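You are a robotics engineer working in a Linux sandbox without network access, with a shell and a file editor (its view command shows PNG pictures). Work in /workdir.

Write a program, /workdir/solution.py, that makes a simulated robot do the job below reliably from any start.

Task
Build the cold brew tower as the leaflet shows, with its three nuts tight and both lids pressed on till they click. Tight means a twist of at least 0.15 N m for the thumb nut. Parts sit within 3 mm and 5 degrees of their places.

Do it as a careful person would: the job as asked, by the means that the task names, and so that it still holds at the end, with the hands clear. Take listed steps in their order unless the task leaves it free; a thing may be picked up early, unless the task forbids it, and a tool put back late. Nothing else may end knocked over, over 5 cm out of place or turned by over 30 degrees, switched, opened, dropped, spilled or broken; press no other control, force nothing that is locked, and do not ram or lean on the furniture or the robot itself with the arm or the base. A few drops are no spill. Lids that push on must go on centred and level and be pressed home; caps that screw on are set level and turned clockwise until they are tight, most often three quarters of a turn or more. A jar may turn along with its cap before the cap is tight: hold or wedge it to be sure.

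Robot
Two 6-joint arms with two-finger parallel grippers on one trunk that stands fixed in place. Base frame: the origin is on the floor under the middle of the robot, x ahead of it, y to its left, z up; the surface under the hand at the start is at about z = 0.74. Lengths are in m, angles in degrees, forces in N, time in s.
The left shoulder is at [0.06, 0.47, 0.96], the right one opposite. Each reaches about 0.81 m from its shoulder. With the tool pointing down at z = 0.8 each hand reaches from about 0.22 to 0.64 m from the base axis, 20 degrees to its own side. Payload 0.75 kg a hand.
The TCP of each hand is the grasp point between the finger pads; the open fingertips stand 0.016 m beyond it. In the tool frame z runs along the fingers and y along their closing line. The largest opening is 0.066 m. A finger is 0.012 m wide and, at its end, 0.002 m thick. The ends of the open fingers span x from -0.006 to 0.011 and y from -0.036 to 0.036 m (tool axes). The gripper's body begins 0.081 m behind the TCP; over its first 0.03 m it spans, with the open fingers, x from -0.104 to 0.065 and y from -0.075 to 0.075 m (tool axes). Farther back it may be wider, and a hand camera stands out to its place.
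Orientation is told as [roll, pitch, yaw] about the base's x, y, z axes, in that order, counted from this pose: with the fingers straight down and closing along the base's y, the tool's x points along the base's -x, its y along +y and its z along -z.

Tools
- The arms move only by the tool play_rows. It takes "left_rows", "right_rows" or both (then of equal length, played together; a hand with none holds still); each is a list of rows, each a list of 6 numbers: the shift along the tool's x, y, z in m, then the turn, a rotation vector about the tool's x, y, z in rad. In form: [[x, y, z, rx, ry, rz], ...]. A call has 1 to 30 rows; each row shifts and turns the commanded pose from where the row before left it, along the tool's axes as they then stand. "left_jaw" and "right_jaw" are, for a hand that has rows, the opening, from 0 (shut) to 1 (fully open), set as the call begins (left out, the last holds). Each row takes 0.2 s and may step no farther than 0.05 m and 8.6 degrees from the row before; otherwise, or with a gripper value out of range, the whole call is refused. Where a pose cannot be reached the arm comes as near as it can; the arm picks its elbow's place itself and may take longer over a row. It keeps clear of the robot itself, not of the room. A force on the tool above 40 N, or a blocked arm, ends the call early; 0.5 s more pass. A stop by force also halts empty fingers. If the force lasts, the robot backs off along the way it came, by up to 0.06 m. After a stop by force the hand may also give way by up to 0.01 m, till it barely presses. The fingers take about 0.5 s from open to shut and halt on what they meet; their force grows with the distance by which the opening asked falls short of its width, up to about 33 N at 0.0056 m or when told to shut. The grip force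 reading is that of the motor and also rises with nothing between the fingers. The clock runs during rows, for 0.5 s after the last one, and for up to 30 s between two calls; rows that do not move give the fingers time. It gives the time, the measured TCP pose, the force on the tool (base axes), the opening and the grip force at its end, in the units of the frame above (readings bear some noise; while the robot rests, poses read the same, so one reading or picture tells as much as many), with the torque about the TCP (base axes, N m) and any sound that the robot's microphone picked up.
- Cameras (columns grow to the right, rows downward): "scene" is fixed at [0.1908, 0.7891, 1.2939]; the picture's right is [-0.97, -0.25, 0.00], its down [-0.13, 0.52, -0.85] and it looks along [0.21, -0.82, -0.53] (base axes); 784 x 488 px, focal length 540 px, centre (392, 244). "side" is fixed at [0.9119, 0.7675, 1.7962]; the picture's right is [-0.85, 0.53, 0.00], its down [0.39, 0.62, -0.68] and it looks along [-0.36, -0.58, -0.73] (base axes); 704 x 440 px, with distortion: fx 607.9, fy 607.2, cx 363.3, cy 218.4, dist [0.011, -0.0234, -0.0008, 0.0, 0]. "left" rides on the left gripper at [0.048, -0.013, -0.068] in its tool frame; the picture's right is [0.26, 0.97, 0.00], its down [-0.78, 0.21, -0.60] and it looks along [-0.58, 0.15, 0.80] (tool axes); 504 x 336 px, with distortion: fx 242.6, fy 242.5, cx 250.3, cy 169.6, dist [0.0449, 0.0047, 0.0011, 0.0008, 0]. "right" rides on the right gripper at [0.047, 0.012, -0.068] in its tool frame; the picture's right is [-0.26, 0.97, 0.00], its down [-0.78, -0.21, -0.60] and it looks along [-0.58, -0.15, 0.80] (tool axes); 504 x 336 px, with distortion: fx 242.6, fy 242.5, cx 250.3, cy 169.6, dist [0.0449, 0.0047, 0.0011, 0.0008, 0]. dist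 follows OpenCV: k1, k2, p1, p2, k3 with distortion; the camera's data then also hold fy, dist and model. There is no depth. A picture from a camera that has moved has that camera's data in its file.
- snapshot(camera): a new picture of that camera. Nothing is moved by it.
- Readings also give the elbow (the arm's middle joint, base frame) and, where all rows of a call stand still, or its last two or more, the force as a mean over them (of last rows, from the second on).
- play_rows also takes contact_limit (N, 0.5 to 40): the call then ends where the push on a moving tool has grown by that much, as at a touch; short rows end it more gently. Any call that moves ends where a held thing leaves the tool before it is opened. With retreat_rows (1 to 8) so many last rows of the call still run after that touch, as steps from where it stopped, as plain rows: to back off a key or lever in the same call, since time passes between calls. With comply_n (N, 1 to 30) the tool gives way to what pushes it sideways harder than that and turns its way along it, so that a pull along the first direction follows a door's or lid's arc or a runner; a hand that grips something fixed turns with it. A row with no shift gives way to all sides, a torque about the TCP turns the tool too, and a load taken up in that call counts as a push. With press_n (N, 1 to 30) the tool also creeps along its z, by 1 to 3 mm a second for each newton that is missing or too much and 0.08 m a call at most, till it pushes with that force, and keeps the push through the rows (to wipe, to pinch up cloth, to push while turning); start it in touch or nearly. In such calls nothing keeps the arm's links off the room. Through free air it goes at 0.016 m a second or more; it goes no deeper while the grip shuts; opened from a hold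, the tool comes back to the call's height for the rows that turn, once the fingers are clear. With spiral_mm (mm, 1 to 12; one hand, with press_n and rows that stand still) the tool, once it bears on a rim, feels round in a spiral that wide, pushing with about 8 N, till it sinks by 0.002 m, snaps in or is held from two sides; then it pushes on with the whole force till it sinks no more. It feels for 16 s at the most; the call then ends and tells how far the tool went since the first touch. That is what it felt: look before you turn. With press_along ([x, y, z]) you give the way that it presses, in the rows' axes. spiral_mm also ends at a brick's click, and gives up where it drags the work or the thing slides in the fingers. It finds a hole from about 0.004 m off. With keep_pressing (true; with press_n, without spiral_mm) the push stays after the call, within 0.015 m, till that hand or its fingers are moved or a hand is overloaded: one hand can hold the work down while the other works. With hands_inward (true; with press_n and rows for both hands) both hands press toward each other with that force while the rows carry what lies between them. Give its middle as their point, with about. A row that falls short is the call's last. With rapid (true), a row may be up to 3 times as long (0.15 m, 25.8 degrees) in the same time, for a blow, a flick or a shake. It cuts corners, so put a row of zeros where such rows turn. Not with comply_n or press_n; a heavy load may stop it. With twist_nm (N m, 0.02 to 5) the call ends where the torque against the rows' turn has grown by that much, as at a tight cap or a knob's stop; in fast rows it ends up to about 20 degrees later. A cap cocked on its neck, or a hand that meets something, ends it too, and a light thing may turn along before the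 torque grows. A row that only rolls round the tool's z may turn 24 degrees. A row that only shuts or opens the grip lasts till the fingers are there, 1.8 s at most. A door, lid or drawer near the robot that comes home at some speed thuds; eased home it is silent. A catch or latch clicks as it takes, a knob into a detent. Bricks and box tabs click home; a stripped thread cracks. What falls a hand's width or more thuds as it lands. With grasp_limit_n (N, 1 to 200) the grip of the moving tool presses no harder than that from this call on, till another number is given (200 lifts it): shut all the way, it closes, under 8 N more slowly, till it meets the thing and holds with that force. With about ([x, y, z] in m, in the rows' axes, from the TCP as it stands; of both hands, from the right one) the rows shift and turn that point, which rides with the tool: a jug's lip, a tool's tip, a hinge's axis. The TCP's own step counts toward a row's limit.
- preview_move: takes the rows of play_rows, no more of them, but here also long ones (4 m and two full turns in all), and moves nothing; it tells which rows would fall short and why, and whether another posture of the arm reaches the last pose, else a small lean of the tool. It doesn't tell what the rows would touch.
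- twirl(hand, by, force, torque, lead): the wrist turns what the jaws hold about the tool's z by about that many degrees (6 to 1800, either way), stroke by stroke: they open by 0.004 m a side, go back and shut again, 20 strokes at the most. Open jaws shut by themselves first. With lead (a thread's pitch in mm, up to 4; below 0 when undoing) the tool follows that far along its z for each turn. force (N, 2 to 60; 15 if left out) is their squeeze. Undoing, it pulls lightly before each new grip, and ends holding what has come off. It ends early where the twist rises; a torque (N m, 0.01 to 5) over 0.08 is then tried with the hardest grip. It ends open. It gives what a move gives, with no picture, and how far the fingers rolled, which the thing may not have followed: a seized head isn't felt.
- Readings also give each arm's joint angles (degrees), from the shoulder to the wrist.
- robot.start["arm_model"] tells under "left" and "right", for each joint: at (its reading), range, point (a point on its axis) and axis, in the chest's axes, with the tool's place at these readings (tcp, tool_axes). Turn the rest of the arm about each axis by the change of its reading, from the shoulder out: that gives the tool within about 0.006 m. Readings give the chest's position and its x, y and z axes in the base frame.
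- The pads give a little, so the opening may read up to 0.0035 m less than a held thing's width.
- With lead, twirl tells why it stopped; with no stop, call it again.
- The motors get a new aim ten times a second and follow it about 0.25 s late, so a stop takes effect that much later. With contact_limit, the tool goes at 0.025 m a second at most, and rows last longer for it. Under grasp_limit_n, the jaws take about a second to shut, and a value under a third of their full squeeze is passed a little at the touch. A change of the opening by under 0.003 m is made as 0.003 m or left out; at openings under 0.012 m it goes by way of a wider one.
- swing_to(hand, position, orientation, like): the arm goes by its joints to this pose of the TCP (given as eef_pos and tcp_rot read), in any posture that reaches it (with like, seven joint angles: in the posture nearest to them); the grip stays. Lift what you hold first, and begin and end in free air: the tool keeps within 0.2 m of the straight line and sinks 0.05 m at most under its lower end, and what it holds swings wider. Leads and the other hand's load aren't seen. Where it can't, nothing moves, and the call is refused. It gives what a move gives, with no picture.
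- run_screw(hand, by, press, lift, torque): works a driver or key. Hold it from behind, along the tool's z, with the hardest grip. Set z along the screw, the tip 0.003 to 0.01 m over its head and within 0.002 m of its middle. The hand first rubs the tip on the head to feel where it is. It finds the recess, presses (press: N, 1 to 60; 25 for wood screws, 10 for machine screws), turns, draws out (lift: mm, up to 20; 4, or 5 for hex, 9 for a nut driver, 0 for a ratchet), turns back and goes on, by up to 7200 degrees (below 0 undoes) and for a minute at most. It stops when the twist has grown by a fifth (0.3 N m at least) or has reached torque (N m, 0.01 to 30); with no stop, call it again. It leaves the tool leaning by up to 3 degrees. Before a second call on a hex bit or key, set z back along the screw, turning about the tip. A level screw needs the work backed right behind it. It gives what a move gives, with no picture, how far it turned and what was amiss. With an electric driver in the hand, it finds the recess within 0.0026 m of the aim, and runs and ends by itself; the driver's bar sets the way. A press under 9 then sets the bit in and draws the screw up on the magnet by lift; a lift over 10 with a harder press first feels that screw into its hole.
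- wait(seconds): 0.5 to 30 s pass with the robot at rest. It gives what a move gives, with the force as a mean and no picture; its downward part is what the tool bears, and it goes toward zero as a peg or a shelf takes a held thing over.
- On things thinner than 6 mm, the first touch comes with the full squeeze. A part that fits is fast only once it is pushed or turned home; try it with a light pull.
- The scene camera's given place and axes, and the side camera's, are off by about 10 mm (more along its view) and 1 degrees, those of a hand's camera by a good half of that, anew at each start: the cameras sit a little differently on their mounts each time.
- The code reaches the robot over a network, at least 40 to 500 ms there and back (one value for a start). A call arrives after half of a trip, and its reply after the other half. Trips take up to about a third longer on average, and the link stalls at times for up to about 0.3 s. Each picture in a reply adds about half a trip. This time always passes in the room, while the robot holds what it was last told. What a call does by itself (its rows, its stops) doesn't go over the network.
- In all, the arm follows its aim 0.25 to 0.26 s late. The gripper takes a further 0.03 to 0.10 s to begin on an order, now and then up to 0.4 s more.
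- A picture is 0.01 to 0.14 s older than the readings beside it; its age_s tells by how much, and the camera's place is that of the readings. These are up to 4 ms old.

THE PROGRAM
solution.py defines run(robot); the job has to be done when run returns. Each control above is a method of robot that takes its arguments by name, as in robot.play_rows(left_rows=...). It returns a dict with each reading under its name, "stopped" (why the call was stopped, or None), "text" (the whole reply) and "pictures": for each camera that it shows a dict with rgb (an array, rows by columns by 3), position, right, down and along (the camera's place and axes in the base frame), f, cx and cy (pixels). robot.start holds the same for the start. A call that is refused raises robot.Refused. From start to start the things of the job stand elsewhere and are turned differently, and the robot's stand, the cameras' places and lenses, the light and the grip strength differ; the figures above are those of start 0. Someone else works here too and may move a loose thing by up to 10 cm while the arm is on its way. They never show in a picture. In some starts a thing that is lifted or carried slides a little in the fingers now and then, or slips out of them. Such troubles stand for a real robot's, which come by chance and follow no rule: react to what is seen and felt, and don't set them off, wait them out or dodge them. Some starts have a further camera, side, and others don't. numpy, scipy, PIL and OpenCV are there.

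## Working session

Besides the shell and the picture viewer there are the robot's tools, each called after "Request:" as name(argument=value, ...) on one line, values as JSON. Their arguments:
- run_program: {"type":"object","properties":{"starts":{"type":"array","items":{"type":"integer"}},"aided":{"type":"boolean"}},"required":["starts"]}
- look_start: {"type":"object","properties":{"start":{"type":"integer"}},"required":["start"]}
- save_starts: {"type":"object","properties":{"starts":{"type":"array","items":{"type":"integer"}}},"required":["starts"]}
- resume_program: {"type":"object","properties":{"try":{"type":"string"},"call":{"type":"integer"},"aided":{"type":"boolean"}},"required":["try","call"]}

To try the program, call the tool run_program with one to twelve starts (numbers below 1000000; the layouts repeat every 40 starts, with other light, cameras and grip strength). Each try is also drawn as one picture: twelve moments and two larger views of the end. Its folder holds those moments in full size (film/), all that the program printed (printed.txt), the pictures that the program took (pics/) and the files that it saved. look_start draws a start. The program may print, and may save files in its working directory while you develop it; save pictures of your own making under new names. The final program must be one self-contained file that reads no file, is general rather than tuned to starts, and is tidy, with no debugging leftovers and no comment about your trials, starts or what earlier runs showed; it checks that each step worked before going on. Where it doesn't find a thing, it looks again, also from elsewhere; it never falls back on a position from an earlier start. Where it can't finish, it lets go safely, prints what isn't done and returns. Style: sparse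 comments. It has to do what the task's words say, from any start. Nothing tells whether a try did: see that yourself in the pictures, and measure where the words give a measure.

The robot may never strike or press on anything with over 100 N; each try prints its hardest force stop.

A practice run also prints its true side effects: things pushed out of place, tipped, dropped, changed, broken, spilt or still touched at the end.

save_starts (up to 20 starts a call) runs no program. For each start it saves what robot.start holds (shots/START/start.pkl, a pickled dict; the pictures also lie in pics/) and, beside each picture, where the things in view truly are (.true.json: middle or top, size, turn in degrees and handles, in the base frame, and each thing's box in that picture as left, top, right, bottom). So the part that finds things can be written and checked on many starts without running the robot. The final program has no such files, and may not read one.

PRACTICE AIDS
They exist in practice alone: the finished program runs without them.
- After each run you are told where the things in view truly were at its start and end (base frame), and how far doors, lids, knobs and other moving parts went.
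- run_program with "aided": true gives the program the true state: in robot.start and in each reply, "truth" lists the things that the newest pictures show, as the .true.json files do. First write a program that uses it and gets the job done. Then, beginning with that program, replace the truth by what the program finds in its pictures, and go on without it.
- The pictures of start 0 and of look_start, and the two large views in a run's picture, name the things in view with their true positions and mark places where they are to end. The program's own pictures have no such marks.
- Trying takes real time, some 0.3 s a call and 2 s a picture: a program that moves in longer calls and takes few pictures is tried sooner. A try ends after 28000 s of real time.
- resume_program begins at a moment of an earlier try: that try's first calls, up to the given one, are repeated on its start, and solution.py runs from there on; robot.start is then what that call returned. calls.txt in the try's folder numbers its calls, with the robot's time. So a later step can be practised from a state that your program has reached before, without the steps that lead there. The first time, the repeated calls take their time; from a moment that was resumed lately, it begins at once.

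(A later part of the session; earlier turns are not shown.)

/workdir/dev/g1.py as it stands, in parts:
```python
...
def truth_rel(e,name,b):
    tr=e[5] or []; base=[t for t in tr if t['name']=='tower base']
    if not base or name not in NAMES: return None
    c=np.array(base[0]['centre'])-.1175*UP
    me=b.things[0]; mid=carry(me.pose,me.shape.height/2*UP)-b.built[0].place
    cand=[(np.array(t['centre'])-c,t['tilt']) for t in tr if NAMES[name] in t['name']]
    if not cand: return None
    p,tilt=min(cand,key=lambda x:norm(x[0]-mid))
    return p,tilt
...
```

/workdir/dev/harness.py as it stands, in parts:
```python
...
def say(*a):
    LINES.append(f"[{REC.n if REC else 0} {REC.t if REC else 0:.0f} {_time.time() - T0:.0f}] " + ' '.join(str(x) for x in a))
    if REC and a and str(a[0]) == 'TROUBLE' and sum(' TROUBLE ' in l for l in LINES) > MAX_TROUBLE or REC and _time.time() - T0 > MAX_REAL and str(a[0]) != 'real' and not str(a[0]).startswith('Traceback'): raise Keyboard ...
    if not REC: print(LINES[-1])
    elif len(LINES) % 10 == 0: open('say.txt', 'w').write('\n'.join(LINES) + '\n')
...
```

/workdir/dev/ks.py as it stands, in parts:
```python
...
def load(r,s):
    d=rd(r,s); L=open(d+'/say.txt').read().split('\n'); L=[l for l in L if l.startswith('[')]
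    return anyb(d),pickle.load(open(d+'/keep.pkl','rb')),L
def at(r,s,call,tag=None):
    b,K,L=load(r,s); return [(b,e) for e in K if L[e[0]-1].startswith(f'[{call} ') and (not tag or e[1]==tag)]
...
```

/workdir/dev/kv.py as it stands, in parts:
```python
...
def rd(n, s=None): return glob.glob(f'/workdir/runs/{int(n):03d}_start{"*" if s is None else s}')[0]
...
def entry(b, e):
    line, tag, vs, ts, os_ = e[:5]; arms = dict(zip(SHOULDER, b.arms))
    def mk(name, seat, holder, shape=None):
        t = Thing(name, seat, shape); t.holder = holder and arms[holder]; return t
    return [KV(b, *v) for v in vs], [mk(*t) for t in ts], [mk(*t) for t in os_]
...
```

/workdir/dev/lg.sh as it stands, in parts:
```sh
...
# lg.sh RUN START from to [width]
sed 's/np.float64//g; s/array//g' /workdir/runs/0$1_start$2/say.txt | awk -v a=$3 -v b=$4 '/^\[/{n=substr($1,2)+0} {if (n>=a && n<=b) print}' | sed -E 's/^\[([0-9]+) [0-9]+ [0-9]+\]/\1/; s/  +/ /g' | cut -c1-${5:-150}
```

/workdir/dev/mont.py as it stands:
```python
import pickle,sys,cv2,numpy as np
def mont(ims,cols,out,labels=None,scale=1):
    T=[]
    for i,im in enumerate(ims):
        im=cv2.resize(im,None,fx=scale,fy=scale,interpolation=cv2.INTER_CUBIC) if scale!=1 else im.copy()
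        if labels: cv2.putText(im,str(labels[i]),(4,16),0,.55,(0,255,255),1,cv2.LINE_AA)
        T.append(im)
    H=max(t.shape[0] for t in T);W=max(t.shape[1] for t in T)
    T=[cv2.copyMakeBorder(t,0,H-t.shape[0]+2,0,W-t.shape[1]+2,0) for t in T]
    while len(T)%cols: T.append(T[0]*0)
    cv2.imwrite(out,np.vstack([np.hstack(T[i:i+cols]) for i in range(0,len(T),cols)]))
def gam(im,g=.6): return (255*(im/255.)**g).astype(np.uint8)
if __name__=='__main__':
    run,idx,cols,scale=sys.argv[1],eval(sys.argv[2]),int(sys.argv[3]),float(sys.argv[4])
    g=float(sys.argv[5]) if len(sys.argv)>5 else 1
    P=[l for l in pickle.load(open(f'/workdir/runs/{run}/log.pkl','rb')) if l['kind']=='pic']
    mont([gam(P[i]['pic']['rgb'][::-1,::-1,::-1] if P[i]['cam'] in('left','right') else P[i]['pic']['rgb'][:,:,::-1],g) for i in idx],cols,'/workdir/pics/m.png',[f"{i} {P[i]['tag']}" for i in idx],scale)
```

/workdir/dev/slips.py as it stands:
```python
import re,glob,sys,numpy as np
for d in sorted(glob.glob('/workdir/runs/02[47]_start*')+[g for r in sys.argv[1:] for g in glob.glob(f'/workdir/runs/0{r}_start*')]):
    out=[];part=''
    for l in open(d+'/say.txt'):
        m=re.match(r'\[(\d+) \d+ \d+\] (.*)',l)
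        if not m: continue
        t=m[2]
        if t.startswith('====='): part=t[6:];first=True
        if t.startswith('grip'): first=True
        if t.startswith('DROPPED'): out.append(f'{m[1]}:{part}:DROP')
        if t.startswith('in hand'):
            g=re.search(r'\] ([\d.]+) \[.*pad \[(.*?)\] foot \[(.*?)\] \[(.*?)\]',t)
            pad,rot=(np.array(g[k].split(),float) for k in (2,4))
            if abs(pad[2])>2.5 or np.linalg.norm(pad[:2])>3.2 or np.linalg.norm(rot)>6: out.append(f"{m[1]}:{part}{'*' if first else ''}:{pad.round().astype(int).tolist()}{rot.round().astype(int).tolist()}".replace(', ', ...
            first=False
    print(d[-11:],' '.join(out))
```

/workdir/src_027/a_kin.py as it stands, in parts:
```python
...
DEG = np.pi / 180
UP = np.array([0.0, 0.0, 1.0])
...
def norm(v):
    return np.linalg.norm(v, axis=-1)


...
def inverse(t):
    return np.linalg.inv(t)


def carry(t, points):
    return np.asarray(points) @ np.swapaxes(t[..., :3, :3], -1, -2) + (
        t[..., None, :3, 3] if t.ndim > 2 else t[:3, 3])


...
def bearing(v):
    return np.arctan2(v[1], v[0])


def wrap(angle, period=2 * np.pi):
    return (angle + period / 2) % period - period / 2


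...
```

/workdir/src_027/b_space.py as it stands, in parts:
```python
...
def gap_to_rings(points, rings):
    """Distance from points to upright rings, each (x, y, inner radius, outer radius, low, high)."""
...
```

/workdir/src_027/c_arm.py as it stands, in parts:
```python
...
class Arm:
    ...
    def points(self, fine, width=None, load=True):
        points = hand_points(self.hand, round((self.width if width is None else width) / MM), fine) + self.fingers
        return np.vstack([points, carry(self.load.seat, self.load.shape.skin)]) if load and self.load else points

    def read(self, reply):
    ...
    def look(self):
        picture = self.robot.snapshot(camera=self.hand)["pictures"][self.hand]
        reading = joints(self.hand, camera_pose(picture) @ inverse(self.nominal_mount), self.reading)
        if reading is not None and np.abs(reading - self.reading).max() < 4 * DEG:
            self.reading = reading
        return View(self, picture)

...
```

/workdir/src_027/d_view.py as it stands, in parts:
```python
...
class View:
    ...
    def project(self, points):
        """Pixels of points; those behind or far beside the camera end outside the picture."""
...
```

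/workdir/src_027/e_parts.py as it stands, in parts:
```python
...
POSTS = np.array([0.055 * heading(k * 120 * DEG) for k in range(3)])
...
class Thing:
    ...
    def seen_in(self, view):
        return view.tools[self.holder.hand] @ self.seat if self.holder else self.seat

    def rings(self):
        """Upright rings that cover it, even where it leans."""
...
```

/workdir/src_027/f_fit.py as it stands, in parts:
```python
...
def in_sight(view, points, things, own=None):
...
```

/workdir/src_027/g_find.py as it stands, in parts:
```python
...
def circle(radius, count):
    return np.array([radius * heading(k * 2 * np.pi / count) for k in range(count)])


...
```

```bash
cd /workdir; grep -a "in hand" runs/024_start56/say.txt | head -2; sed -i "s/            g=re.search.*/            g=re.search(r'() pad \\\\[(.*?)\\\\] foot \\\\[(.*?)\\\\] \\\\[(.*?)\\\\]',t)\n            if not g: continue/" dev/slips.py; python3 dev/slips.py
```

```text
[174 346 386] in hand 1 0.81 244 pad [-0.15  0.28  1.08] foot [-0.16  0.22  1.06] [ 0.09 -0.26 -0.15] 57.3
[179 360 399] in hand 1 0.8 241 pad [-1.24  0.16  0.08] foot [-1.29  0.14  0.07] [ 0.07  0.02 -0.31] 57.3
024_start53 
024_start54 353:brown lid:[1,1,-1][0,-7,0] 422:sleeve:[3,-2,0][-1,2,1] 495:sleeve:[0,-1,3][0,2,0]
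024_start55 232:beaker*:[-2,-3,0][-1,-2,-1] 762:cup:[1,-3,1][0,1,0] 893:sleeve:[1,1,1][0,8,0] 1007:sleeve:[0,-1,1][0,8,0] 1030:sleeve:[0,-1,-3][0,2,-1]
024_start56 479:brown lid:DROP 524:brown lid*:[4,0,2][0,0,-1] 713:sleeve*:[3,-1,3][0,0,0] 891:shelf:DROP
024_start57 
024_start58 270:coaster:[3,-6,-2][0,4,0] 353:coaster:[-3,7,2][0,1,0] 553:sleeve:[0,0,-3][0,-1,0] 581:sleeve:[-1,-1,-6][4,3,-5]
024_start59 328:brown lid*:[-1,-3,1][0,0,0] 717:shelf:[2,-1,-4][-4,4,7] 767:shelf:DROP
024_start60 664:shelf:[0,0,-1][0,8,0]
024_start61 498:shelf:DROP 537:shelf:DROP 579:shelf:DROP
024_start62 427:sleeve*:[2,1,1][1,10,0] 430:sleeve:[1,0,-4][0,3,0]
027_start63 527:sleeve:[-1,-1,1][0,-7,1] 803:cup:[1,0,-4][0,0,0] 898:sleeve*:[0,2,-7][1,11,-1] 902:sleeve:[0,1,-4][0,-2,0] 910:sleeve:[0,-2,-1][-1,-9,0] 913:sleeve:[0,0,3][0,-1,0] 1018:sleeve*:[-1,-3,-1][1,7,-1] 1029:sleeve:[0,2,0][0,-7,1]
027_start64 
027_start65 1399:filter:[0,0,-3][0,0,0]
027_start66 555:shelf:DROP
027_start67 448:brown lid*:[0,0,-3][0,1,0] 1702:pale lid:[0,0,0][1,-9,-1]
027_start68 370:sleeve:[-1,-1,0][0,-7,1] 473:sleeve*:[-1,-1,-15][0,0,0] 876:shelf:DROP
027_start69 
027_start70 1277:shelf*:[2,-1,1][-2,-13,1]
027_start71 438:sleeve*:[2,5,-2][1,6,-1] 449:sleeve:[-1,-3,0][-1,-7,2] 552:sleeve:[0,3,-2][1,9,-1] 561:sleeve:[0,1,0][0,-8,1] 684:cup:[3,1,1][0,0,0] 1209:nut:[0,0,-1][1,6,-2]
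027_start72 398:sleeve:[2,3,-2][1,9,-1] 407:sleeve:[-1,-1,-1][-1,-8,1] 409:sleeve:[1,2,1][1,8,-1] 417:sleeve:[-2,-2,0][-1,-8,0] 546:sleeve:[1,6,1][1,8,-1] 554:sleeve:[0,-2,-3][-1,-8,1] 791:sleeve*:[1,-3,2][2,2,-1]
027_start73 
027_start74 657:filter*:[1,-1,3][0,-1,0]
```

```bash
cd /workdir; ls runs/027_start74/ runs/027_start74/film | tr '\n' ' '; cat dev/ks.py dev/kv.py; grep -a "inspect nut\|inspect shelf" runs/027_start74/say.txt | cut -c1-100
```

```text
runs/027_start74/: calls.pkl calls.txt cp_0.pkl cp_1.pkl cp_10.pkl cp_11.pkl cp_12.pkl cp_13.pkl cp_14.pkl cp_15.pkl cp_16.pkl cp_17.pkl cp_18.pkl cp_2.pkl cp_3.pkl cp_4.pkl cp_5.pkl cp_6.pkl cp_7.pkl cp_8.pkl cp_9.pkl film film.png keep.pkl pics printed.txt say.txt solution.py  runs/027_start74/film: 00_0s.png 01_52s.png 02_111s.png 03_207s.png 04_327s.png 05_505s.png 06_820s.png 07_1012s.png 08_1249s.png 09_1544s.png 10_1902s.png 11_2303s.png # ks.py RUN:START:CALL[:tag[:views]] ... [opts]  : shows the KEEP entries made at those calls
from kv import *
import functools
@functools.cache
def load(r,s):
    d=rd(r,s); L=open(d+'/say.txt').read().split('\n'); L=[l for l in L if l.startswith('[')]
    return anyb(d),pickle.load(open(d+'/keep.pkl','rb')),L
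def at(r,s,call,tag=None):
    b,K,L=load(r,s); return [(b,e) for e in K if L[e[0]-1].startswith(f'[{call} ') and (not tag or e[1]==tag)]
if __name__=='__main__':
    opts=dict(x.split('=') for x in sys.argv[1:] if '=' in x); ims=[];labs=[]
    for x in sys.argv[1:]:
        if '=' in x: continue
        r,s,call,*rest=x.split(':'); tag=rest[0] if rest else None
        for b,e in at(r,s,call,tag)[:1 if tag else None]:
            V,T,O=entry(b,e)
            for k,v in enumerate(V):
                if len(rest)>1 and str(k) not in rest[1]: continue
                if 'full' in opts:
                    im=np.ascontiguousarray(gam(np.ascontiguousarray(v.rgb[...,::-1]),.7))
                    if 'bare' not in opts:
                        for t,col in zip(T,itertools.cycle([(0,255,0),(255,0,255)])):
                            for p in v.project(carry(t.seen_in(v),outline(t,v,T+O)[0])): cv2.circle(im,(int(p[0]*8),int(p[1]*8)),5,col,-1,cv2.LINE_AA,3)
                    ims.append(np.ascontiguousarray(im[::-1,::-1]))
                else: ims.append(overlay(v,[] if 'bare' in opts else T,T[0],size=int(opts.get('size',300)),zoom=float(opts['zoom']) if 'zoom' in opts else None,others=T+O))
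                labs.append(f'{s}:{call}.{k} {e[1]} {v.arm.hand[0]}')
    mont(ims,int(opts.get('cols',min(len(ims),3 if 'full' in opts else 4))),'/workdir/pics/m.png',labs)
# kv.py RUN [start] idx...   : shows KEEP entries with overlays
from lib import *
class KV(View):
    def __init__(s, b, hand, png, pose, tools, widths):
        arm = dict(zip(SHOULDER, b.arms))[hand]; p = arm.lens
        s.arm, s.rgb = arm, cv2.imdecode(png, 1)
        s.focal = np.array([p["f"], p.get("fy", p["f"])]); s.centre = np.array([p["cx"], p["cy"]]); s.bend = np.asarray(p.get("dist", np.zeros(5)), float)
        s.pose, s.eye, s.tools, s.widths = pose, pose[:3, 3], tools, widths; s.first = pose, tools
    def locate(s): s.pose, s.tools = s.first; s.eye = s.pose[:3, 3]
def rd(n, s=None): return glob.glob(f'/workdir/runs/{int(n):03d}_start{"*" if s is None else s}')[0]
def anyb(d):
    c = sorted(glob.glob(d + '/cp_*.pkl')) + glob.glob(d + '/last.pkl') + [f'/workdir/dev/b{d.split("start")[-1]}.pkl']
    return pickle.load(open(c[0], 'rb'))
def entry(b, e):
    line, tag, vs, ts, os_ = e[:5]; arms = dict(zip(SHOULDER, b.arms))
    def mk(name, seat, holder, shape=None):
        t = Thing(name, seat, shape); t.holder = holder and arms[holder]; return t
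    return [KV(b, *v) for v in vs], [mk(*t) for t in ts], [mk(*t) for t in os_]
if __name__ == '__main__':
    a = sys.argv[1].split(':'); d = rd(*a); b = anyb(d); K = pickle.load(open(d + '/keep.pkl', 'rb'))
    if len(sys.argv) == 2:
        print(' | '.join(f'{i} {e[1]} {e[3][0][0]} L{e[0]}' for i, e in enumerate(K))); sys.exit()
    opts = dict(x.split('=') for x in sys.argv[2:] if '=' in x); ims = []; labs = []
    for x in sys.argv[2:]:
        if '=' in x: continue
        i, *j = x.split('.'); V, T, O = entry(b, K[int(i)])
        for k, v in enumerate(V):
            if j and str(k) not in j[0]: continue
            ims.append(upright(v) if 'full' in opts else overlay(v, [] if 'bare' in opts else T, T[0], size=int(opts.get('size', 300)), zoom=float(opts['zoom']) if 'zoom' in opts else None, others=T + O))
            labs.append(f'{i}.{k} {K[int(i)][1]} {v.arm.hand[0]}')
    mont(ims, int(opts.get('cols', min(len(ims), 2 if 'full' in opts else 4))), '/workdir/pics/m.png', labs)
[516 995 1139] inspect shelf 0.88 [-0.2  -0.26 -0.02] [390.33 258.18 754.07]
[865 1620 1938] inspect shelf 0.96 [ 0.1  -1.06  0.19] [379.49 415.08 754.62]
[914 1705 2058] inspect nut 0.88 [-1.   -0.89 -1.48] [378.39 116.85 739.08]
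[966 1794 2234] inspect nut 0.65 [ 1.41 -2.37 -0.9 ] [534.05 299.89 743.5 ]
[1024 1913 2464] inspect nut 0.91 [ 1.26 -0.22 -1.14] [506.2  426.36 743.88]
```

```bash
cd /workdir/dev; python3 ks.py 27:74:966 27:74:1024 27:74:865 full=1 bare=1 cols=3
```

```text
(no output)
```

View /workdir/pics/m.png

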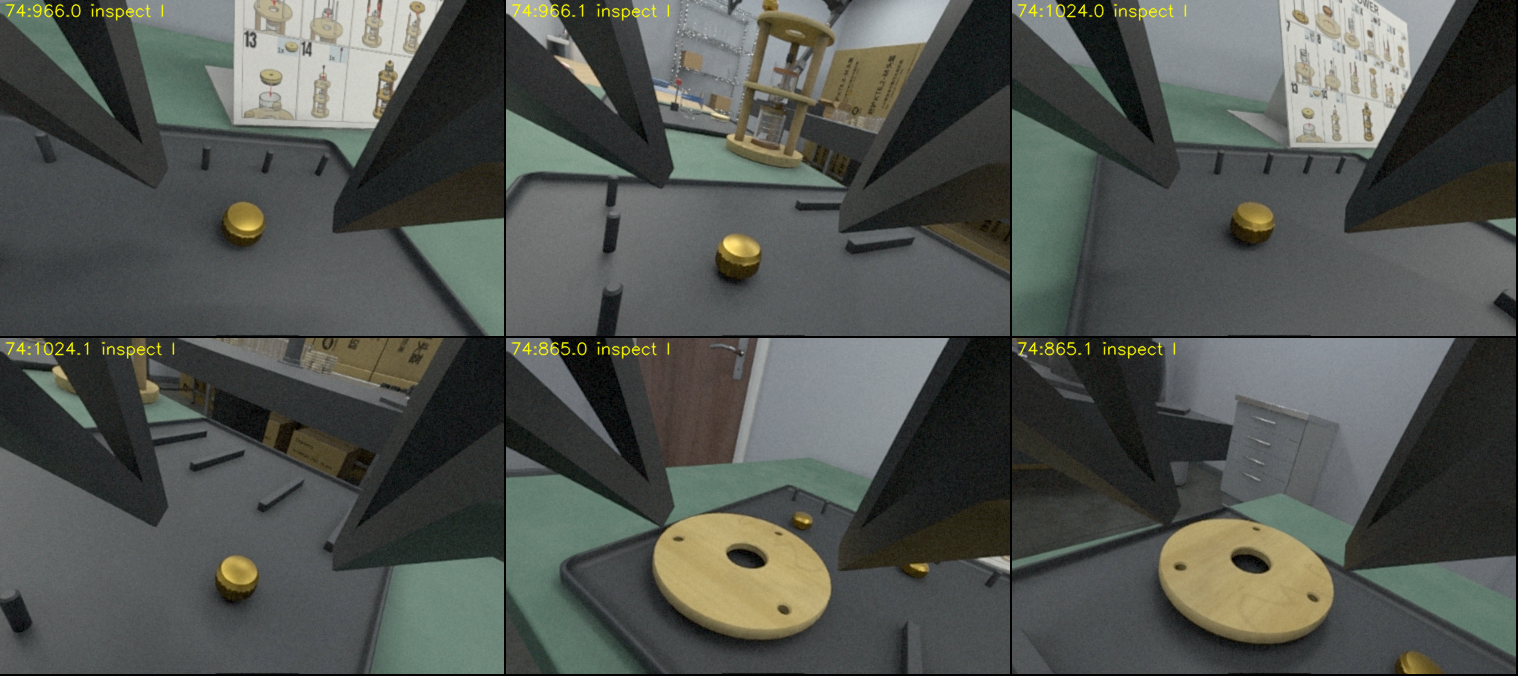

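```bash
cd /workdir; grep -n '"shelf": .*grips' -A1 src_024/i_grips.py; for r in 24 27; do for f in runs/0${r}_start*; do grep -a "plan shelf\|^\[[0-9 ]*\] grip 5[0-5]\|^\[[0-9 ]*\] grip 4[89].*\|DROPPED shelf" $f/say.txt | grep -a -A2 "plan shelf" | grep -av "^--" | sed -E 's/np.float64//g; s/array//g; s/^\[([0-9]+) [0-9]+ [0-9]+\]/\1/; s/plan shelf (left|right) [0-9.]+ \(\(?(-?)0.042\)?, ([0-9]+).*/\n \2t\3/; s/^[0-9]+ grip ([0-9.]+) \[ *[-0-9.]+ +[-0-9.]+ +([-0-9.]+).*/w\1 dz\2/; s/^[0-9]+ DROPPED.*/DROP/' | grep -av "^[0-9]* $" | tr '\n' ' ' | sed "s/^/${f: -11} /"; echo; done; done; python3 - <<'E'
import pickle,glob
for f in sorted(glob.glob('/workdir/runs/02[47]_start*/calls.pkl')):
    C=pickle.load(open(f,'rb'))
    print(f[-21:-10],max(o.get('left_grip_force',0) for _,_,_,o in C),end=' | ')
E
```

```text
21:         "shelf": grips(42, 4, 52, 66, 200, range(20, 61, 10)) + grips(42, 8.5, 52, 66, 200, range(20, 61, 10)),
22-         "nut": grips(0, 11, 25, 42, 15, range(0, 51, 10)),
024_start53  t50 w52.0 dz2.88  t50 w49.6 dz1.25  t50 w49.8 dz0.56  t20 w51.2 dz1.1 
024_start54  -t50 w53.9 dz1.33 
024_start55  t50 w52.1 dz2.46  t40 w50.2 dz2.31  t30 w51.2 dz0.89  -t30 w51.2 dz-0.36 
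024_start56  -t50 w51.4 dz3.58 DROP 


024_start59  t50 w54.9 dz1.16  t50 w50.7 dz0.89 DROP 
024_start60  t50 w51.7 dz3.25  t50 w50.3 dz1.83  t50 w50.3 dz0.65  t20 w51.3 dz0.02 
024_start61  t60 w52.0 dz4.33 DROP  t60 w52.0 dz4.27 DROP  t60 w52.4 dz4.17 DROP  t60 w52.7 dz1.8  t20 w51.0 dz0.51 

027_start63  -t5 w51.2 dz0.72  t5 w51.2 dz1.01 
027_start64  -t5 w50.8 dz0.57  t5 w50.8 dz0.37 
027_start65  -t5 w50.9 dz0.28  -t5 w50.9 dz0.73  t5 w50.6 dz0.17 
027_start66  -t40 w51.9 dz0.1 DROP 
027_start67  -t5 w51.1 dz0.41  t5 w50.3 dz0.19 
027_start68  -t5 w51.0 dz-0.26  -t5 w51.0 dz-0.7 DROP  -t5 w51.0 dz-0.51 
027_start69  -t5 w50.8 dz-0.13  t5 w50.8 dz0.09 
027_start70  t40 w52.8 dz0.05  t40 w52.2 dz1.32  t40 w53.1 dz0.48  t40 w51.8 dz2.72  -t40 w53.1 dz0.27  -t40 w52.5 dz1.23  t40 w52.5 dz2.16 
027_start71  -t5 w50.8 dz0.14  -t5 w50.4 dz0.61 
027_start72  -t5 w50.9 dz0.1  t5 w51.0 dz-0.87 
027_start73  -t5 w50.5 dz0.21  -t5 w50.5 dz0.25  -t5 w50.8 dz0.53  t15 w51.0 dz0.52 
027_start74  -t5 w51.0 dz-1.05  t5 w50.6 dz0.45 
024_start53 33.3 | 024_start54 27.6 | 024_start55 31.6 | 024_start56 22.8 | 024_start57 29.5 | 024_start58 21.0 | 024_start59 33.5 | 024_start60 29.0 | 024_start61 33.7 | 024_start62 22.7 | 027_start63 33.4 | 027_start64 31.5 | 027_start65 33.9 | 027_start66 33.4 | 027_start67 28.8 | 027_start68 31.3 | 027_start69 33.6 | 027_start70 33.5 | 027_start71 33.6 | 027_start72 33.7 | 027_start73 33.7 | 027_start74 33.6 | 
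```

```bash
cd /workdir; cat > dev/sh.py <<'E'
# sh.py RUN START a b : shelf probes against the truth
from lib import *
import re
from kv import rd
d=rd(*sys.argv[1:3]);a,b=int(sys.argv[3]),int(sys.argv[4]);name=sys.argv[5] if len(sys.argv)>5 else 'shelf'
C=pickle.load(open(d+'/calls.pkl','rb'));L=open(d+'/say.txt').read().split('\n')
tr={}
for n,nm,kw,o in C:
    T=o.get('truth') or []
    base=[t for t in T if t['name']=='tower base'];sh=[t for t in T if name in t['name'] and base and norm(np.array(t['centre'][:2])-base[0]['centre'][:2])<(.02 if name=='shelf' else .07)]
    if sh and nm=='snapshot':
        s=max(sh,key=lambda t:t['centre'][2]);B=base[0]
        tr[n]=f"TRUE {((np.array(s['centre'])-B['centre'])*1000).round(1)} dyaw {(s['yaw']-B['yaw']+60)%120-60:.0f} tilt {s['tilt']} base {(np.array(B['centre'][:2])*1000).round()} {B['yaw']} {B['tilt']}"
for l in L:
    m=re.match(r'\[(\d+) \d+ \d+\] (.*)',l)
    if m and a<=int(m[1])<=b and m[2].split()[0] in('off','probed','in?','lower','TROUBLE','bring','plan','CHECK','hangs','set','grip'):
        print(m[1],re.sub(' +',' ',m[2].replace('np.float64','').replace('array',''))[:90],tr.get(int(m[1]),''))
E
cd dev; python3 sh.py 27 67 690 900; python3 sh.py 27 73 520 600
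```

```text
696 grip 51.1 [-0.06 0.2 0.41] 
698 bring 1.23 [[-63.0, 40.0, 40.0, -2.0, 96.0, 25.0], [-63.0, 41.0, 63.0, -2.0, 71.0, 26.0]] 
710 off [ -1.27 -2.02 130.26] 1.5 1.24 TRUE [ -1.  -1. 130.] dyaw 0 tilt 1 base [333. -20.] 31.0 0
717 probed [ -0.6 -0.24 120.42] [0.03 0.27 0.2 ] [ 3.9 -7. 3.7] 
717 in? [0.09 0.2 0.57] 
725 off [ 2.05 -2.92 129.39] 0.5 1.24 TRUE [  2.  -2. 131.] dyaw 1 tilt 0 base [333. -20.] 31.0 0
732 probed [ 0.84 0.22 121.82] [ 0.45 0.03 -1.63] [ 4. -7.4 4.3] 
732 in? [ 0.43 -1.63 0.62] 
740 off [ -0.54 -1.58 130.7 ] 0.6 1.24 TRUE [  0.  -1. 132.] dyaw 2 tilt 0 base [333. -20.] 31.0 0
747 probed [ 0.38 0.19 124.31] [ 0.32 0.89 -0.83] [ 1.7 -2.4 0.5] 
747 in? [ 0.6 -0.83 0.55] 
753 off [ 0.2 -1.58 134.32] 0.6 1.24 TRUE [  0.   0. 134.] dyaw 3 tilt 1 base [333. -20.] 31.0 0
757 probed [ 0.5 0.22 123.75] [0.69 0.69 0.41] [ 4.5 -7.5 4. ] 
757 in? [0.69 0.41 0.88] 
763 off [ -0.41 -0.95 131.02] 0.4 1.24 TRUE [  0.   0. 132.] dyaw 3 tilt 0 base [333. -20.] 31.0 0
766 probed [ -0.43 0.2 123.43] [-0.17 0.5 -0.7 ] [ 4.6 -8.3 4.8] 
766 in? [ 0.35 -0.7 0.78] 
772 off [ 0.17 -1.74 132.83] 0.8 1.24 TRUE [  0.  -1. 133.] dyaw 3 tilt 1 base [333. -20.] 31.0 0
778 probed [ 0.81 -0.43 124.68] [ 2.15 -1.33 1.29] [ 3.5 -6.8 6.6] 
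778 in? [2.57 1.29 1.06] 
784 off [ 1.15 -3.09 130.81] 0.5 1.13 TRUE [  1.  -2. 132.] dyaw 2 tilt 0 base [333. -20.] 31.0 0
786 probed [ -0.41 0.54 123.95] [ 0.48 1.33 -0.95] [ 4.3 -7.8 3.8] 
786 in? [ 1.05 -0.95 0.65] 
792 off [ 0.26 -1.32 131.91] 1.1 1.0 TRUE [  0.   0. 133.] dyaw 3 tilt 0 base [333. -20.] 31.0 0
799 probed [ -0.22 -0.94 125.19] [ 0.47 -1.37 0.04] [ 1.2 -2.5 11.2] 
799 in? [1.76 0.04 0.63] 
805 off [ 0.76 -4.62 132.3 ] 0.1 0.9 TRUE [  1.  -4. 133.] dyaw 2 tilt 0 base [333. -20.] 31.0 0
812 probed [ 0.23 0.53 124.16] [ 0.72 0.18 -4.64] [-0.9 -0.6 4.4] 
817 in? [ 2.24 -5.02 5.05] TRUE [  1.   0. 116.] dyaw 1 tilt 5 base [333. -21.] 31.0 0
824 off [ 2.75 -1.84 136. ] 5.9 0.94 TRUE [  2.   0. 137.] dyaw 2 tilt 6 base [333. -21.] 31.0 0
829 probed [ -1.2 0.63 124.75] [-0.91 0.1 -1.88] [ 5.4 -9.9 3.7] 
829 in? [ 1.05 -1.88 0.53] 
836 off [ -0.2 -1.61 133.13] 2.5 1.23 TRUE [ -1.   0. 133.] dyaw 3 tilt 2 base [333. -21.] 31.0 0
840 probed [ 0.21 -1.45 124.13] [ 0.06 -1.53 0.91] [ 3.2 -7.9 4.6] 
840 in? [1.97 0.9 0.69] 
847 off [ 0.02 -2.01 132.49] 1.4 1.23 TRUE [  0.  -1. 133.] dyaw 3 tilt 0 base [333. -21.] 31.0 0
854 probed [ -0.3 1.05 122.36] [ 0.21 0.78 -1.43] [ 2.3 -5.4 1.2] 
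854 in? [ 0.33 -1.43 0.73] 
860 off [ 1.2 -0.64 131.58] 0.4 1.14 TRUE [  1.   1. 133.] dyaw 2 tilt 0 base [333. -21.] 31.0 0
863 probed [ -0.93 -0.5 124.57] [-0.56 -0.42 -0.91] [-2. 4.9 6. ] 
863 in? [ 1.02 -0.91 0.53] 
869 off [ -0.52 -3.02 130.37] 0.7 1.18 TRUE [ -1.  -2. 132.] dyaw 2 tilt 1 base [333. -21.] 31.0 0
872 probed [ 1.19 -0.13 123.39] [ 1.51 0.58 -0.49] [-0.7 2.4 -2.4] 
872 in? [ 1.47 -0.49 0.65] 
878 off [ 1.27 -1.98 132.19] 0.7 1.19 TRUE [  1.  -1. 133.] dyaw 2 tilt 0 base [333. -21.] 31.0 0
885 probed [ -1.55 0.91 125.88] [-0.26 1.31 -6.56] [ 5.3 -9.2 1. ] 
890 in? [ 2.44 -5.83 0.06] TRUE [  0.   0. 115.] dyaw 1 tilt 0 base [333. -21.] 31.0 0
891 lower 76 [-0.56 -0.09 1.73] [ 0.1 -0.6 1.4] 
892 lower 37 [-0.58 0.04 3.09] [-0.6 -1.2 2.4] 
893 lower -2 [-0.57 -0.32 3.26] [-0.9 -1.1 2.1] 
520 grip 50.5 [-0.71 0.23 0.21] 
522 bring 1.1 [[-63.0, 41.0, 39.0, -3.0, 96.0, 30.0], [-63.0, 42.0, 62.0, -3.0, 72.0, 31.0]] 
535 off [ 3.41 -2.36 133.2 ] 0.6 1.0 TRUE [  2.  -3. 134.] dyaw 0 tilt 1 base [346. -22.] 154.0 0
540 probed [ 0.21 0.1 124.19] [ 0.33 -0.09 -8.4 ] [ 4.8 -9.1 0.2] 
547 in? [ 1.63 -7.99 0.18] TRUE [  0.   0. 114.] dyaw -1 tilt 0 base [346. -22.] 154.0 0
548 lower 74 [ 0.11 0.23 10.22] [ 0.8 -2. 1.2] 
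558 lower 61 [ 0.14 0.82 -1.24] [ 4.9 -8.3 -1. ] 
559 lower 30 [-0.27 0.88 -0.13] [-0.2 -0.5 0.8] 
560 lower -2 [ 0.91 0.33 18.32] [-1.4 2. 22.7] 
568 lower -2 [ 0.41 0.33 18.06] [-0.6 5.2 20. ] 
575 lower -2 [ 0.6 0.48 17.89] [-0.5 2.8 22.8] 
583 TROUBLE Trouble('the shelf sticks on its way down') TRUE [ 0. -1. 25.] dyaw 0 tilt 1 base [348. -22.] 154.0 0
590 bring 0.38 [[-62.0, 37.0, 46.0, -5.0, 90.0, 29.0], [-62.0, 40.0, 66.0, -5.0, 67.0, 31.0]] 
```

```bash
cd /workdir/dev; python3 ks.py 27:67:753:gauge 27:67:836:gauge full=1 cols=3; cat > yw.py <<'E'
from ks import *
r,s,a,z=sys.argv[1:5]
b,K,L=load(r,s)
for e in K:
    call=int(L[e[0]-1].split()[0][1:])
    if e[1]=='gauge' and int(a)<=call<=int(z) and e[3][0][0]=='shelf':
        V,T,O=entry(b,e);P=T[0].seen_in(V[0]);off=inverse(T[1].seat)@P
        tr=e[5];B=[t for t in tr if t['name']=='tower base'];S=[t for t in tr if 'shelf' in t['name'] and t['centre'][2]>.9]
        holes=(carry(off,POSTS)[:,None,:2]-POSTS[None,:,:2]);holes=holes[range(3),norm(holes).argmin(1)]
        print(call,'est dyaw',round(np.degrees(wrap(bearing(off[:,0]),120*DEG)),1),'base',round(np.degrees(wrap(bearing(T[1].seat[:,0]),120*DEG)),1),'shelf',round(np.degrees(wrap(bearing(P[:,0]),120*DEG)),1),'| true base',B and (B[0]['yaw']-30+60)%120-60,'shelf',S and (S[-1]['yaw']-30+60)%120-60)
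E
python3 yw.py 27 67 690 900; python3 yw.py 27 65 800 1150
```

```text
710 est dyaw -1.3 base 0.9 shelf -0.4 | true base 1.0 shelf 1.0
725 est dyaw -0.4 base 1.0 shelf 0.6 | true base 1.0 shelf 2.0
740 est dyaw -0.5 base 1.1 shelf 0.6 | true base 1.0 shelf 3.0
753 est dyaw 0.4 base 1.0 shelf 1.4 | true base 1.0 shelf 4.0
763 est dyaw 0.4 base 0.8 shelf 1.2 | true base 1.0 shelf 4.0
772 est dyaw 0.4 base 0.5 shelf 0.9 | true base 1.0 shelf 4.0
784 est dyaw 0.2 base 0.8 shelf 1.0 | true base 1.0 shelf 3.0
792 est dyaw 1.1 base 0.6 shelf 1.7 | true base 1.0 shelf 4.0
805 est dyaw 0.1 base 0.9 shelf 0.9 | true base 1.0 shelf 3.0
817 est dyaw -0.9 base 1.0 shelf 0.0 | true base 1.0 shelf 2.0
824 est dyaw -0.9 base 1.5 shelf 0.7 | true base 1.0 shelf 3.0
836 est dyaw 0.3 base 1.7 shelf 2.0 | true base 1.0 shelf 4.0
847 est dyaw 1.3 base 1.4 shelf 2.7 | true base 1.0 shelf 4.0
860 est dyaw 0.2 base 1.3 shelf 1.5 | true base 1.0 shelf 3.0
869 est dyaw 0.3 base 1.3 shelf 1.6 | true base 1.0 shelf 3.0
878 est dyaw 0.7 base 1.3 shelf 2.0 | true base 1.0 shelf 3.0
890 est dyaw -0.6 base 1.0 shelf 0.4 | true base 1.0 shelf 2.0
951 est dyaw 0.3 base -9.4 shelf -9.1 | true base -9.0 shelf -7.0
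964 est dyaw 0.3 base -9.3 shelf -9.0 | true base -9.0 shelf -7.0
977 est dyaw 0.1 base -9.3 shelf -9.3 | true base -9.0 shelf -7.0
990 est dyaw -0.2 base -9.4 shelf -9.6 | true base -9.0 shelf -8.0
1003 est dyaw 0.8 base -9.4 shelf -8.7 | true base -9.0 shelf -7.0
1014 est dyaw 0.4 base -9.5 shelf -9.0 | true base -9.0 shelf -7.0
1027 est dyaw -0.1 base -9.0 shelf -9.1 | true base -9.0 shelf -7.0
1040 est dyaw 0.1 base -8.9 shelf -8.9 | true base -9.0 shelf -7.0
1053 est dyaw 0.4 base -9.0 shelf -8.5 | true base -9.0 shelf -7.0
1066 est dyaw 0.8 base -9.3 shelf -8.6 | true base -9.0 shelf -7.0
1079 est dyaw -0.1 base -9.1 shelf -9.2 | true base -9.0 shelf -7.0
1089 est dyaw 0.5 base -9.4 shelf -8.9 | true base -9.0 shelf -7.0
1100 est dyaw 0.4 base -9.1 shelf -8.8 | true base -9.0 shelf -7.0
1110 est dyaw 0.3 base -9.4 shelf -9.0 | true base -9.0 shelf -7.0
1122 est dyaw -0.8 base -9.0 shelf -9.7 | true base -9.0 shelf -8.0
1128 est dyaw -0.0 base -9.2 shelf -9.3 | true base -9.0 shelf -7.0
1141 est dyaw -0.4 base -9.0 shelf -9.4 | true base -9.0 shelf -8.0
```

View /workdir/pics/m.png

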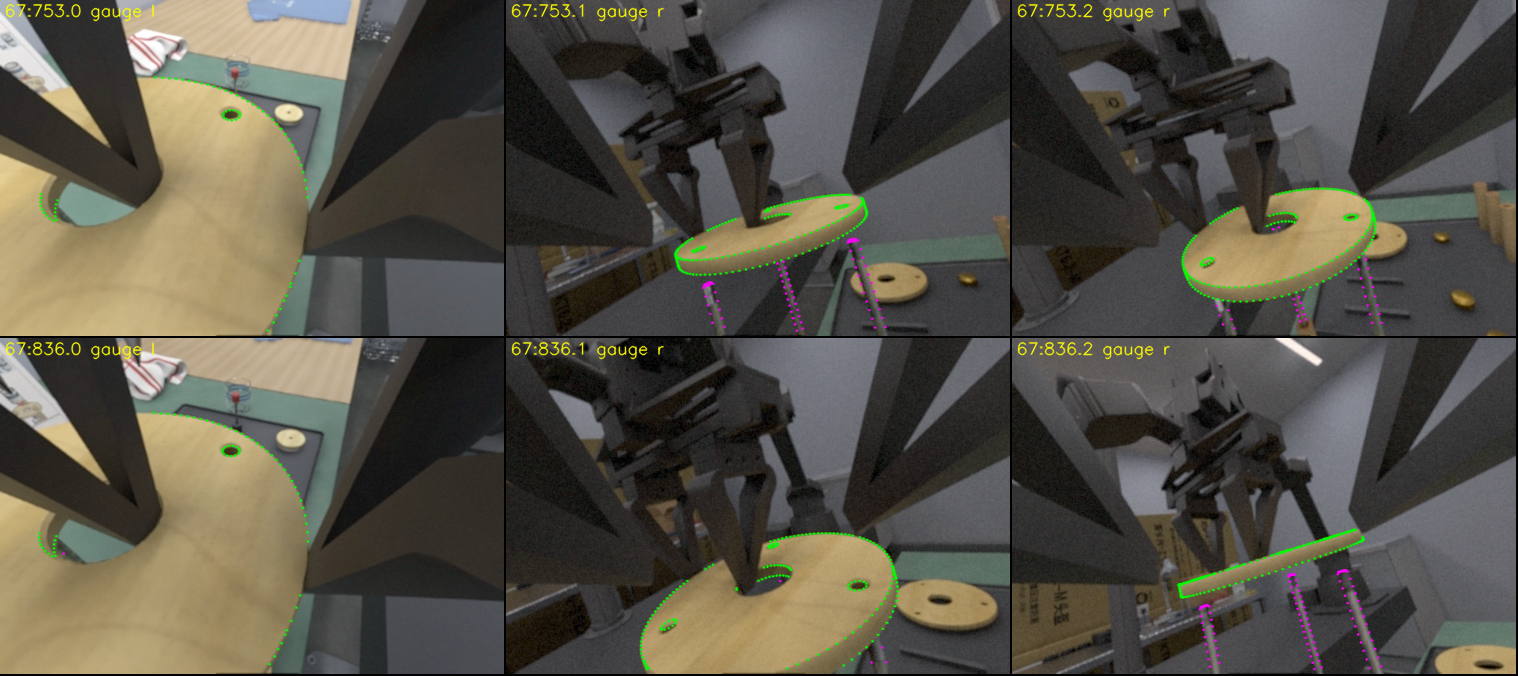

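```bash
cd /workdir/dev; cat > hz.py <<'E'
from ks import *
ims=[];labs=[]
for x in sys.argv[1:]:
    r,s,call=x.split(':');b,e=at(r,s,call,'gauge')[0];V,T,O=entry(b,e)
    for k,v in enumerate(V):
        P=T[0].seen_in(v)
        for j,post in enumerate(POSTS):
            c=carry(P,post+[0,0,.008])
            if not in_sight(v,c[None]+[0,0,.001],[T[0]])[0]: continue
            px=v.project(c);S=40;size=200;kk=size/S;o=px-S/2
            im=cv2.warpAffine(np.clip(v.tones,0,255).astype(np.uint8)[...,::-1],np.array([[kk,0,-o[0]*kk],[0,kk,-o[1]*kk]]),(size,size),flags=cv2.INTER_CUBIC)
            for z,col in((.008,(0,255,0)),(0,(255,0,255))):
                for p in (v.project(carry(P,post+circle(.0038,12)+[0,0,z]))-o)*kk: cv2.circle(im,(int(p[0]*8),int(p[1]*8)),8,col,-1,cv2.LINE_AA,3)
            ims.append(np.ascontiguousarray(im[::-1,::-1]));labs.append(f'{s}:{call}.{k} h{j}')
mont(ims,7,'/workdir/pics/m.png',labs)
E
python3 hz.py 27:67:753 27:67:836 27:67:890 27:65:951 27:65:1027
```

```text
(no output)
```

View /workdir/pics/m.png

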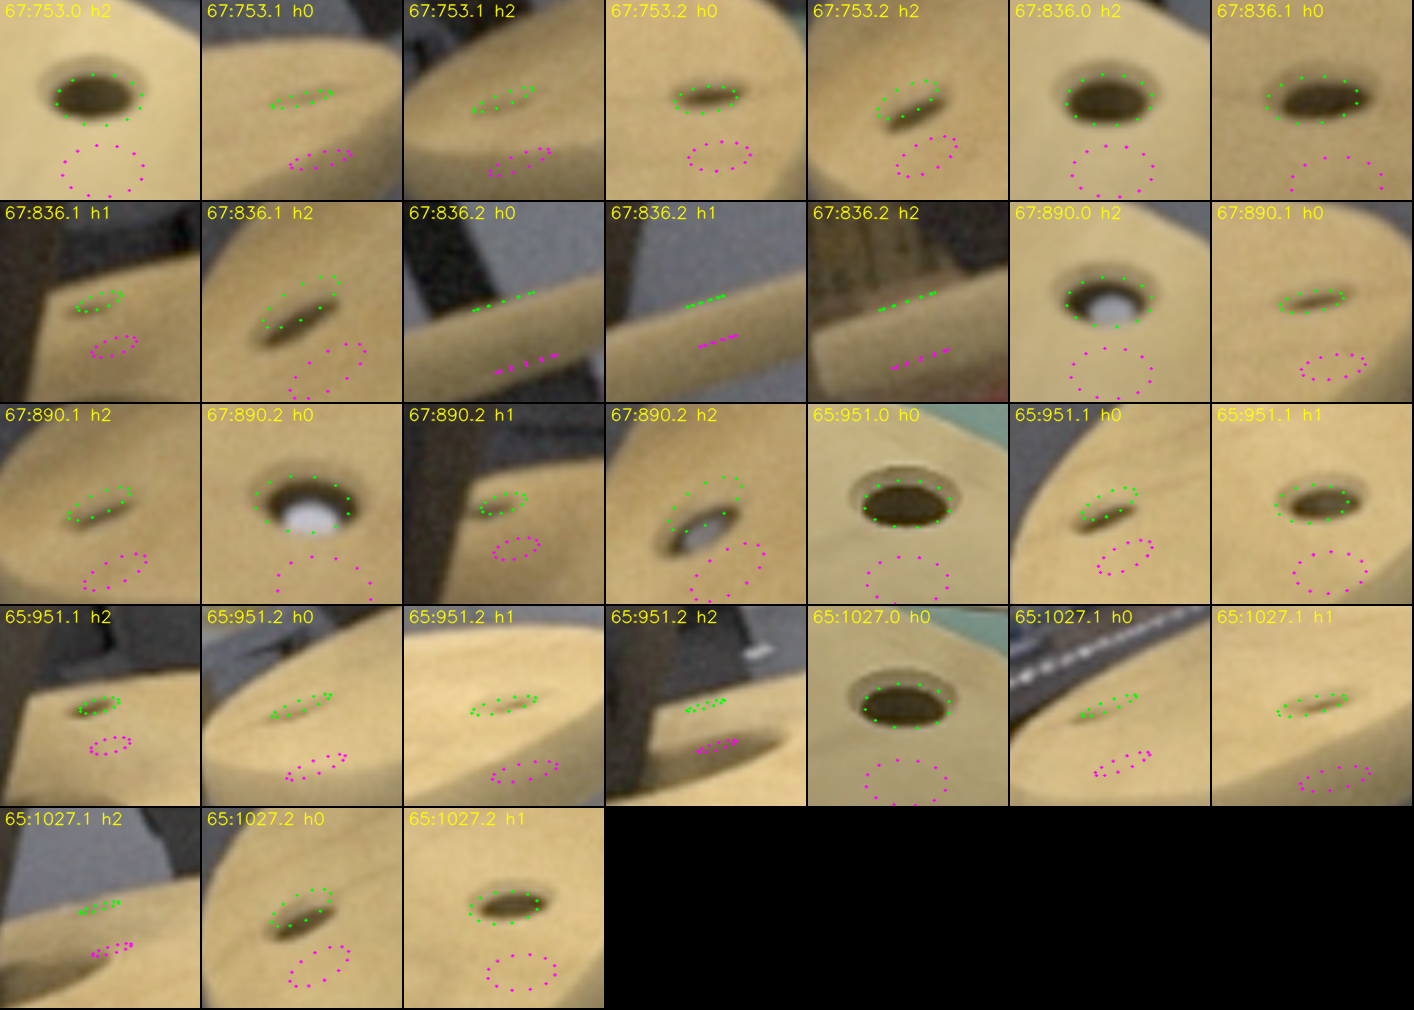

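```bash
cd /workdir/dev; cat > rt.py <<'E'
# rt.py RUN START hand calls... : rod tips in the tool's frame, and model clearance
from lib import *
from kv import rd
def state(r,s,call):
    d=rd(r,s);cps=[pickle.load(open(f,'rb')) for f in glob.glob(d+'/cp_*.pkl')]
    nxt=min([c for c in cps if c.call_no>=call] or [max(cps,key=lambda c:c.call_no)],key=lambda c:c.call_no)
    return nxt,{n:(name,kw,o) for n,name,kw,o in pickle.load(open(d+'/calls.pkl','rb'))}
if __name__=='__main__':
    r,s,hand=sys.argv[1:4];calls=list(map(int,sys.argv[4:]));b,C=state(r,s,calls[0]);arm=b.arms[hand=='right']
    for c in calls:
        o=C[c][2]
        for a in b.arms: a.read(o)
        base=b.built[0];tips=carry(inverse(arm.pose),carry(base.seat,POSTS+.235*UP))
        pts=carry(arm.pose,arm.points(True,load=False));g=gap_to_rings(pts,base.rings());i=g.argmin()
        print(c,'q',np.degrees(arm.q).round(),'tips',(tips*1000).round().tolist(),'gap',round(g[i]*1000,1),'at',(arm.points(True,load=False)[i]*1000).round(),'F',arm.force,'T',arm.torque,[k for k in o if 'leant' in k])
E
python3 rt.py 27 73 left 548 558 559 560 568; python3 rt.py 27 66 right 286 291 292;python3 rt.py 27 67 right 474 475 476 478 480;python3 rt.py 27 69 left 166 167 175 176; python3 rt.py 27 67 left 892 893
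```

```text
548 q [-63.  37.  55.  -3.  82.  32.] tips [[1.0, 97.0, -20.0], [38.0, 9.0, -25.0], [-56.0, 21.0, -15.0]] gap 15.8 at [ 26.  26. -39.] F [ 0.8 -2.   1.2] T [0.08 0.   0.07] []
558 q [-62.  36.  61.  -5.  76.  33.] tips [[-4.0, 96.0, -47.0], [33.0, 8.0, -51.0], [-61.0, 19.0, -38.0]] gap 15.8 at [ 27.  26. -49.] F [ 4.9 -8.3 -1. ] T [0.06 0.   0.04] []
559 q [-62.  37.  65.  -5.  71.  33.] tips [[-9.0, 96.0, -77.0], [29.0, 8.0, -81.0], [-65.0, 19.0, -68.0]] gap 3.3 at [ 23.  12. -78.] F [-0.2 -0.5  0.8] T [0.06 0.04 0.  ] []
560 q [-62.  38.  67.  -5.  68.  34.] tips [[-11.0, 95.0, -89.0], [26.0, 8.0, -95.0], [-67.0, 19.0, -81.0]] gap 0.5 at [ 25.   3. -92.] F [-1.4  2.  22.7] T [ 2.75 -0.02  0.02] []
568 q [-62.  38.  67.  -5.  68.  34.] tips [[-11.0, 95.0, -89.0], [26.0, 7.0, -95.0], [-67.0, 19.0, -81.0]] gap 0.3 at [ 25.   3. -92.] F [-0.6  5.2 20. ] T [ 1.65  0.74 -0.83] []
286 q [  48.   37.   75.    9.   76. -134.] tips [[32.0, -20.0, -123.0], [-50.0, -66.0, -108.0], [-49.0, 29.0, -109.0]] gap 5.3 at [  28.  -23. -100.] F [-6.  -5.4 -0.2] T [-0.04 -0.05 -0.01] []
291 q [  48.   37.   75.    9.   76. -135.] tips [[31.0, -20.0, -125.0], [-50.0, -67.0, -108.0], [-50.0, 28.0, -109.0]] gap 4.6 at [  28.  -23. -100.] F [-0.4  0.2 -0.4] T [-0.04  0.02 -0.03] []
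292 q [  48.   37.   75.    9.   74. -134.] tips [[29.0, -21.0, -130.0], [-53.0, -66.0, -114.0], [-51.0, 29.0, -116.0]] gap 3.4 at [  28.  -23. -100.] F [ 2.4  1.9 -0.4] T [-0.07  0.01 -0.05] ['the right wrist leant on something, up to 14 N']
474 q [  54.   42.   65.    9.   78. -128.] tips [[34.0, -19.0, -120.0], [-49.0, -65.0, -105.0], [-47.0, 30.0, -108.0]] gap 3.3 at [-31.  31. -53.] F [ 5.2  7.7 -1.8] T [-0.01  0.03  0.03] []
475 q [  54.   42.   66.    9.   76. -129.] tips [[31.0, -20.0, -130.0], [-51.0, -66.0, -115.0], [-49.0, 29.0, -118.0]] gap 4.1 at [-31.  31. -53.] F [0.1 0.6 2.3] T [-0.06  0.09 -0.06] ['the right wrist leant on something, up to 6 N']
476 q [  54.   42.   66.    9.   76. -129.] tips [[31.0, -20.0, -130.0], [-51.0, -66.0, -115.0], [-49.0, 29.0, -118.0]] gap 4.2 at [-31.  31. -53.] F [0.  1.2 2. ] T [ 0.01  0.04 -0.04] ['the right wrist leant on something, up to 6 N']
478 q [  54.   42.   66.    9.   76. -129.] tips [[31.0, -20.0, -130.0], [-51.0, -66.0, -115.0], [-49.0, 29.0, -118.0]] gap 4.2 at [-31.  31. -53.] F [-0.2  1.2  1.5] T [-0.01  0.03 -0.04] ['the right wrist leant on something, up to 7 N']
480 q [  54.   42.   66.    9.   76. -129.] tips [[31.0, -20.0, -130.0], [-51.0, -66.0, -115.0], [-49.0, 29.0, -118.0]] gap 4.3 at [-31.  31. -53.] F [0.6 0.3 1.3] T [ 0.   -0.02 -0.03] ['the right wrist leant on something, up to 6 N']
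166 q [-68.  55.  58. -28.  20.  35.] tips [[-6.0, 130.0, -209.0], [33.0, 57.0, -257.0], [-27.0, 40.0, -185.0]] gap 7.7 at [ -35.   29. -187.] F [-4.7  6.5  3.1] T [ 0.07  0.05 -0.02] []
167 q [-68.  61.  57. -37.  15.  44.] tips [[-43.0, 132.0, -241.0], [-4.0, 59.0, -288.0], [-64.0, 42.0, -216.0]] gap 9.8 at [ -35.   29. -187.] F [-3.2  3.2  2.3] T [0.08 0.05 0.  ] ['the left wrist leant on something, up to 5 N']
175 q [-69.  63.  55. -38.  15.  45.] tips [[-55.0, 132.0, -252.0], [-16.0, 60.0, -299.0], [-76.0, 43.0, -227.0]] gap 9.8 at [ -23.   29. -187.] F [-1.7  5.2  4.6] T [ 0.08 -0.01 -0.08] ['the left wrist leant on something, up to 4 N']
176 q [-69.  63.  55. -37.  15.  43.] tips [[-58.0, 131.0, -252.0], [-17.0, 59.0, -299.0], [-77.0, 41.0, -228.0]] gap 9.3 at [ -23.   29. -187.] F [-2.4  4.6  6.7] T [-0.1   0.11  0.07] ['the left wrist leant on something, up to 4 N']
892 q [-63.  37.  64.  -4.  72.  25.] tips [[-10.0, 94.0, -65.0], [39.0, 13.0, -71.0], [-55.0, 10.0, -58.0]] gap 10.2 at [ 25.  12. -79.] F [-0.6 -1.2  2.4] T [ 0.06  0.   -0.2 ] []
893 q [-63.  39.  67.  -4.  67.  25.] tips [[-14.0, 94.0, -103.0], [35.0, 12.0, -109.0], [-60.0, 10.0, -97.0]] gap 4.9 at [  28.   12. -100.] F [-0.9 -1.1  2.1] T [0.17 0.02 0.03] []
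```

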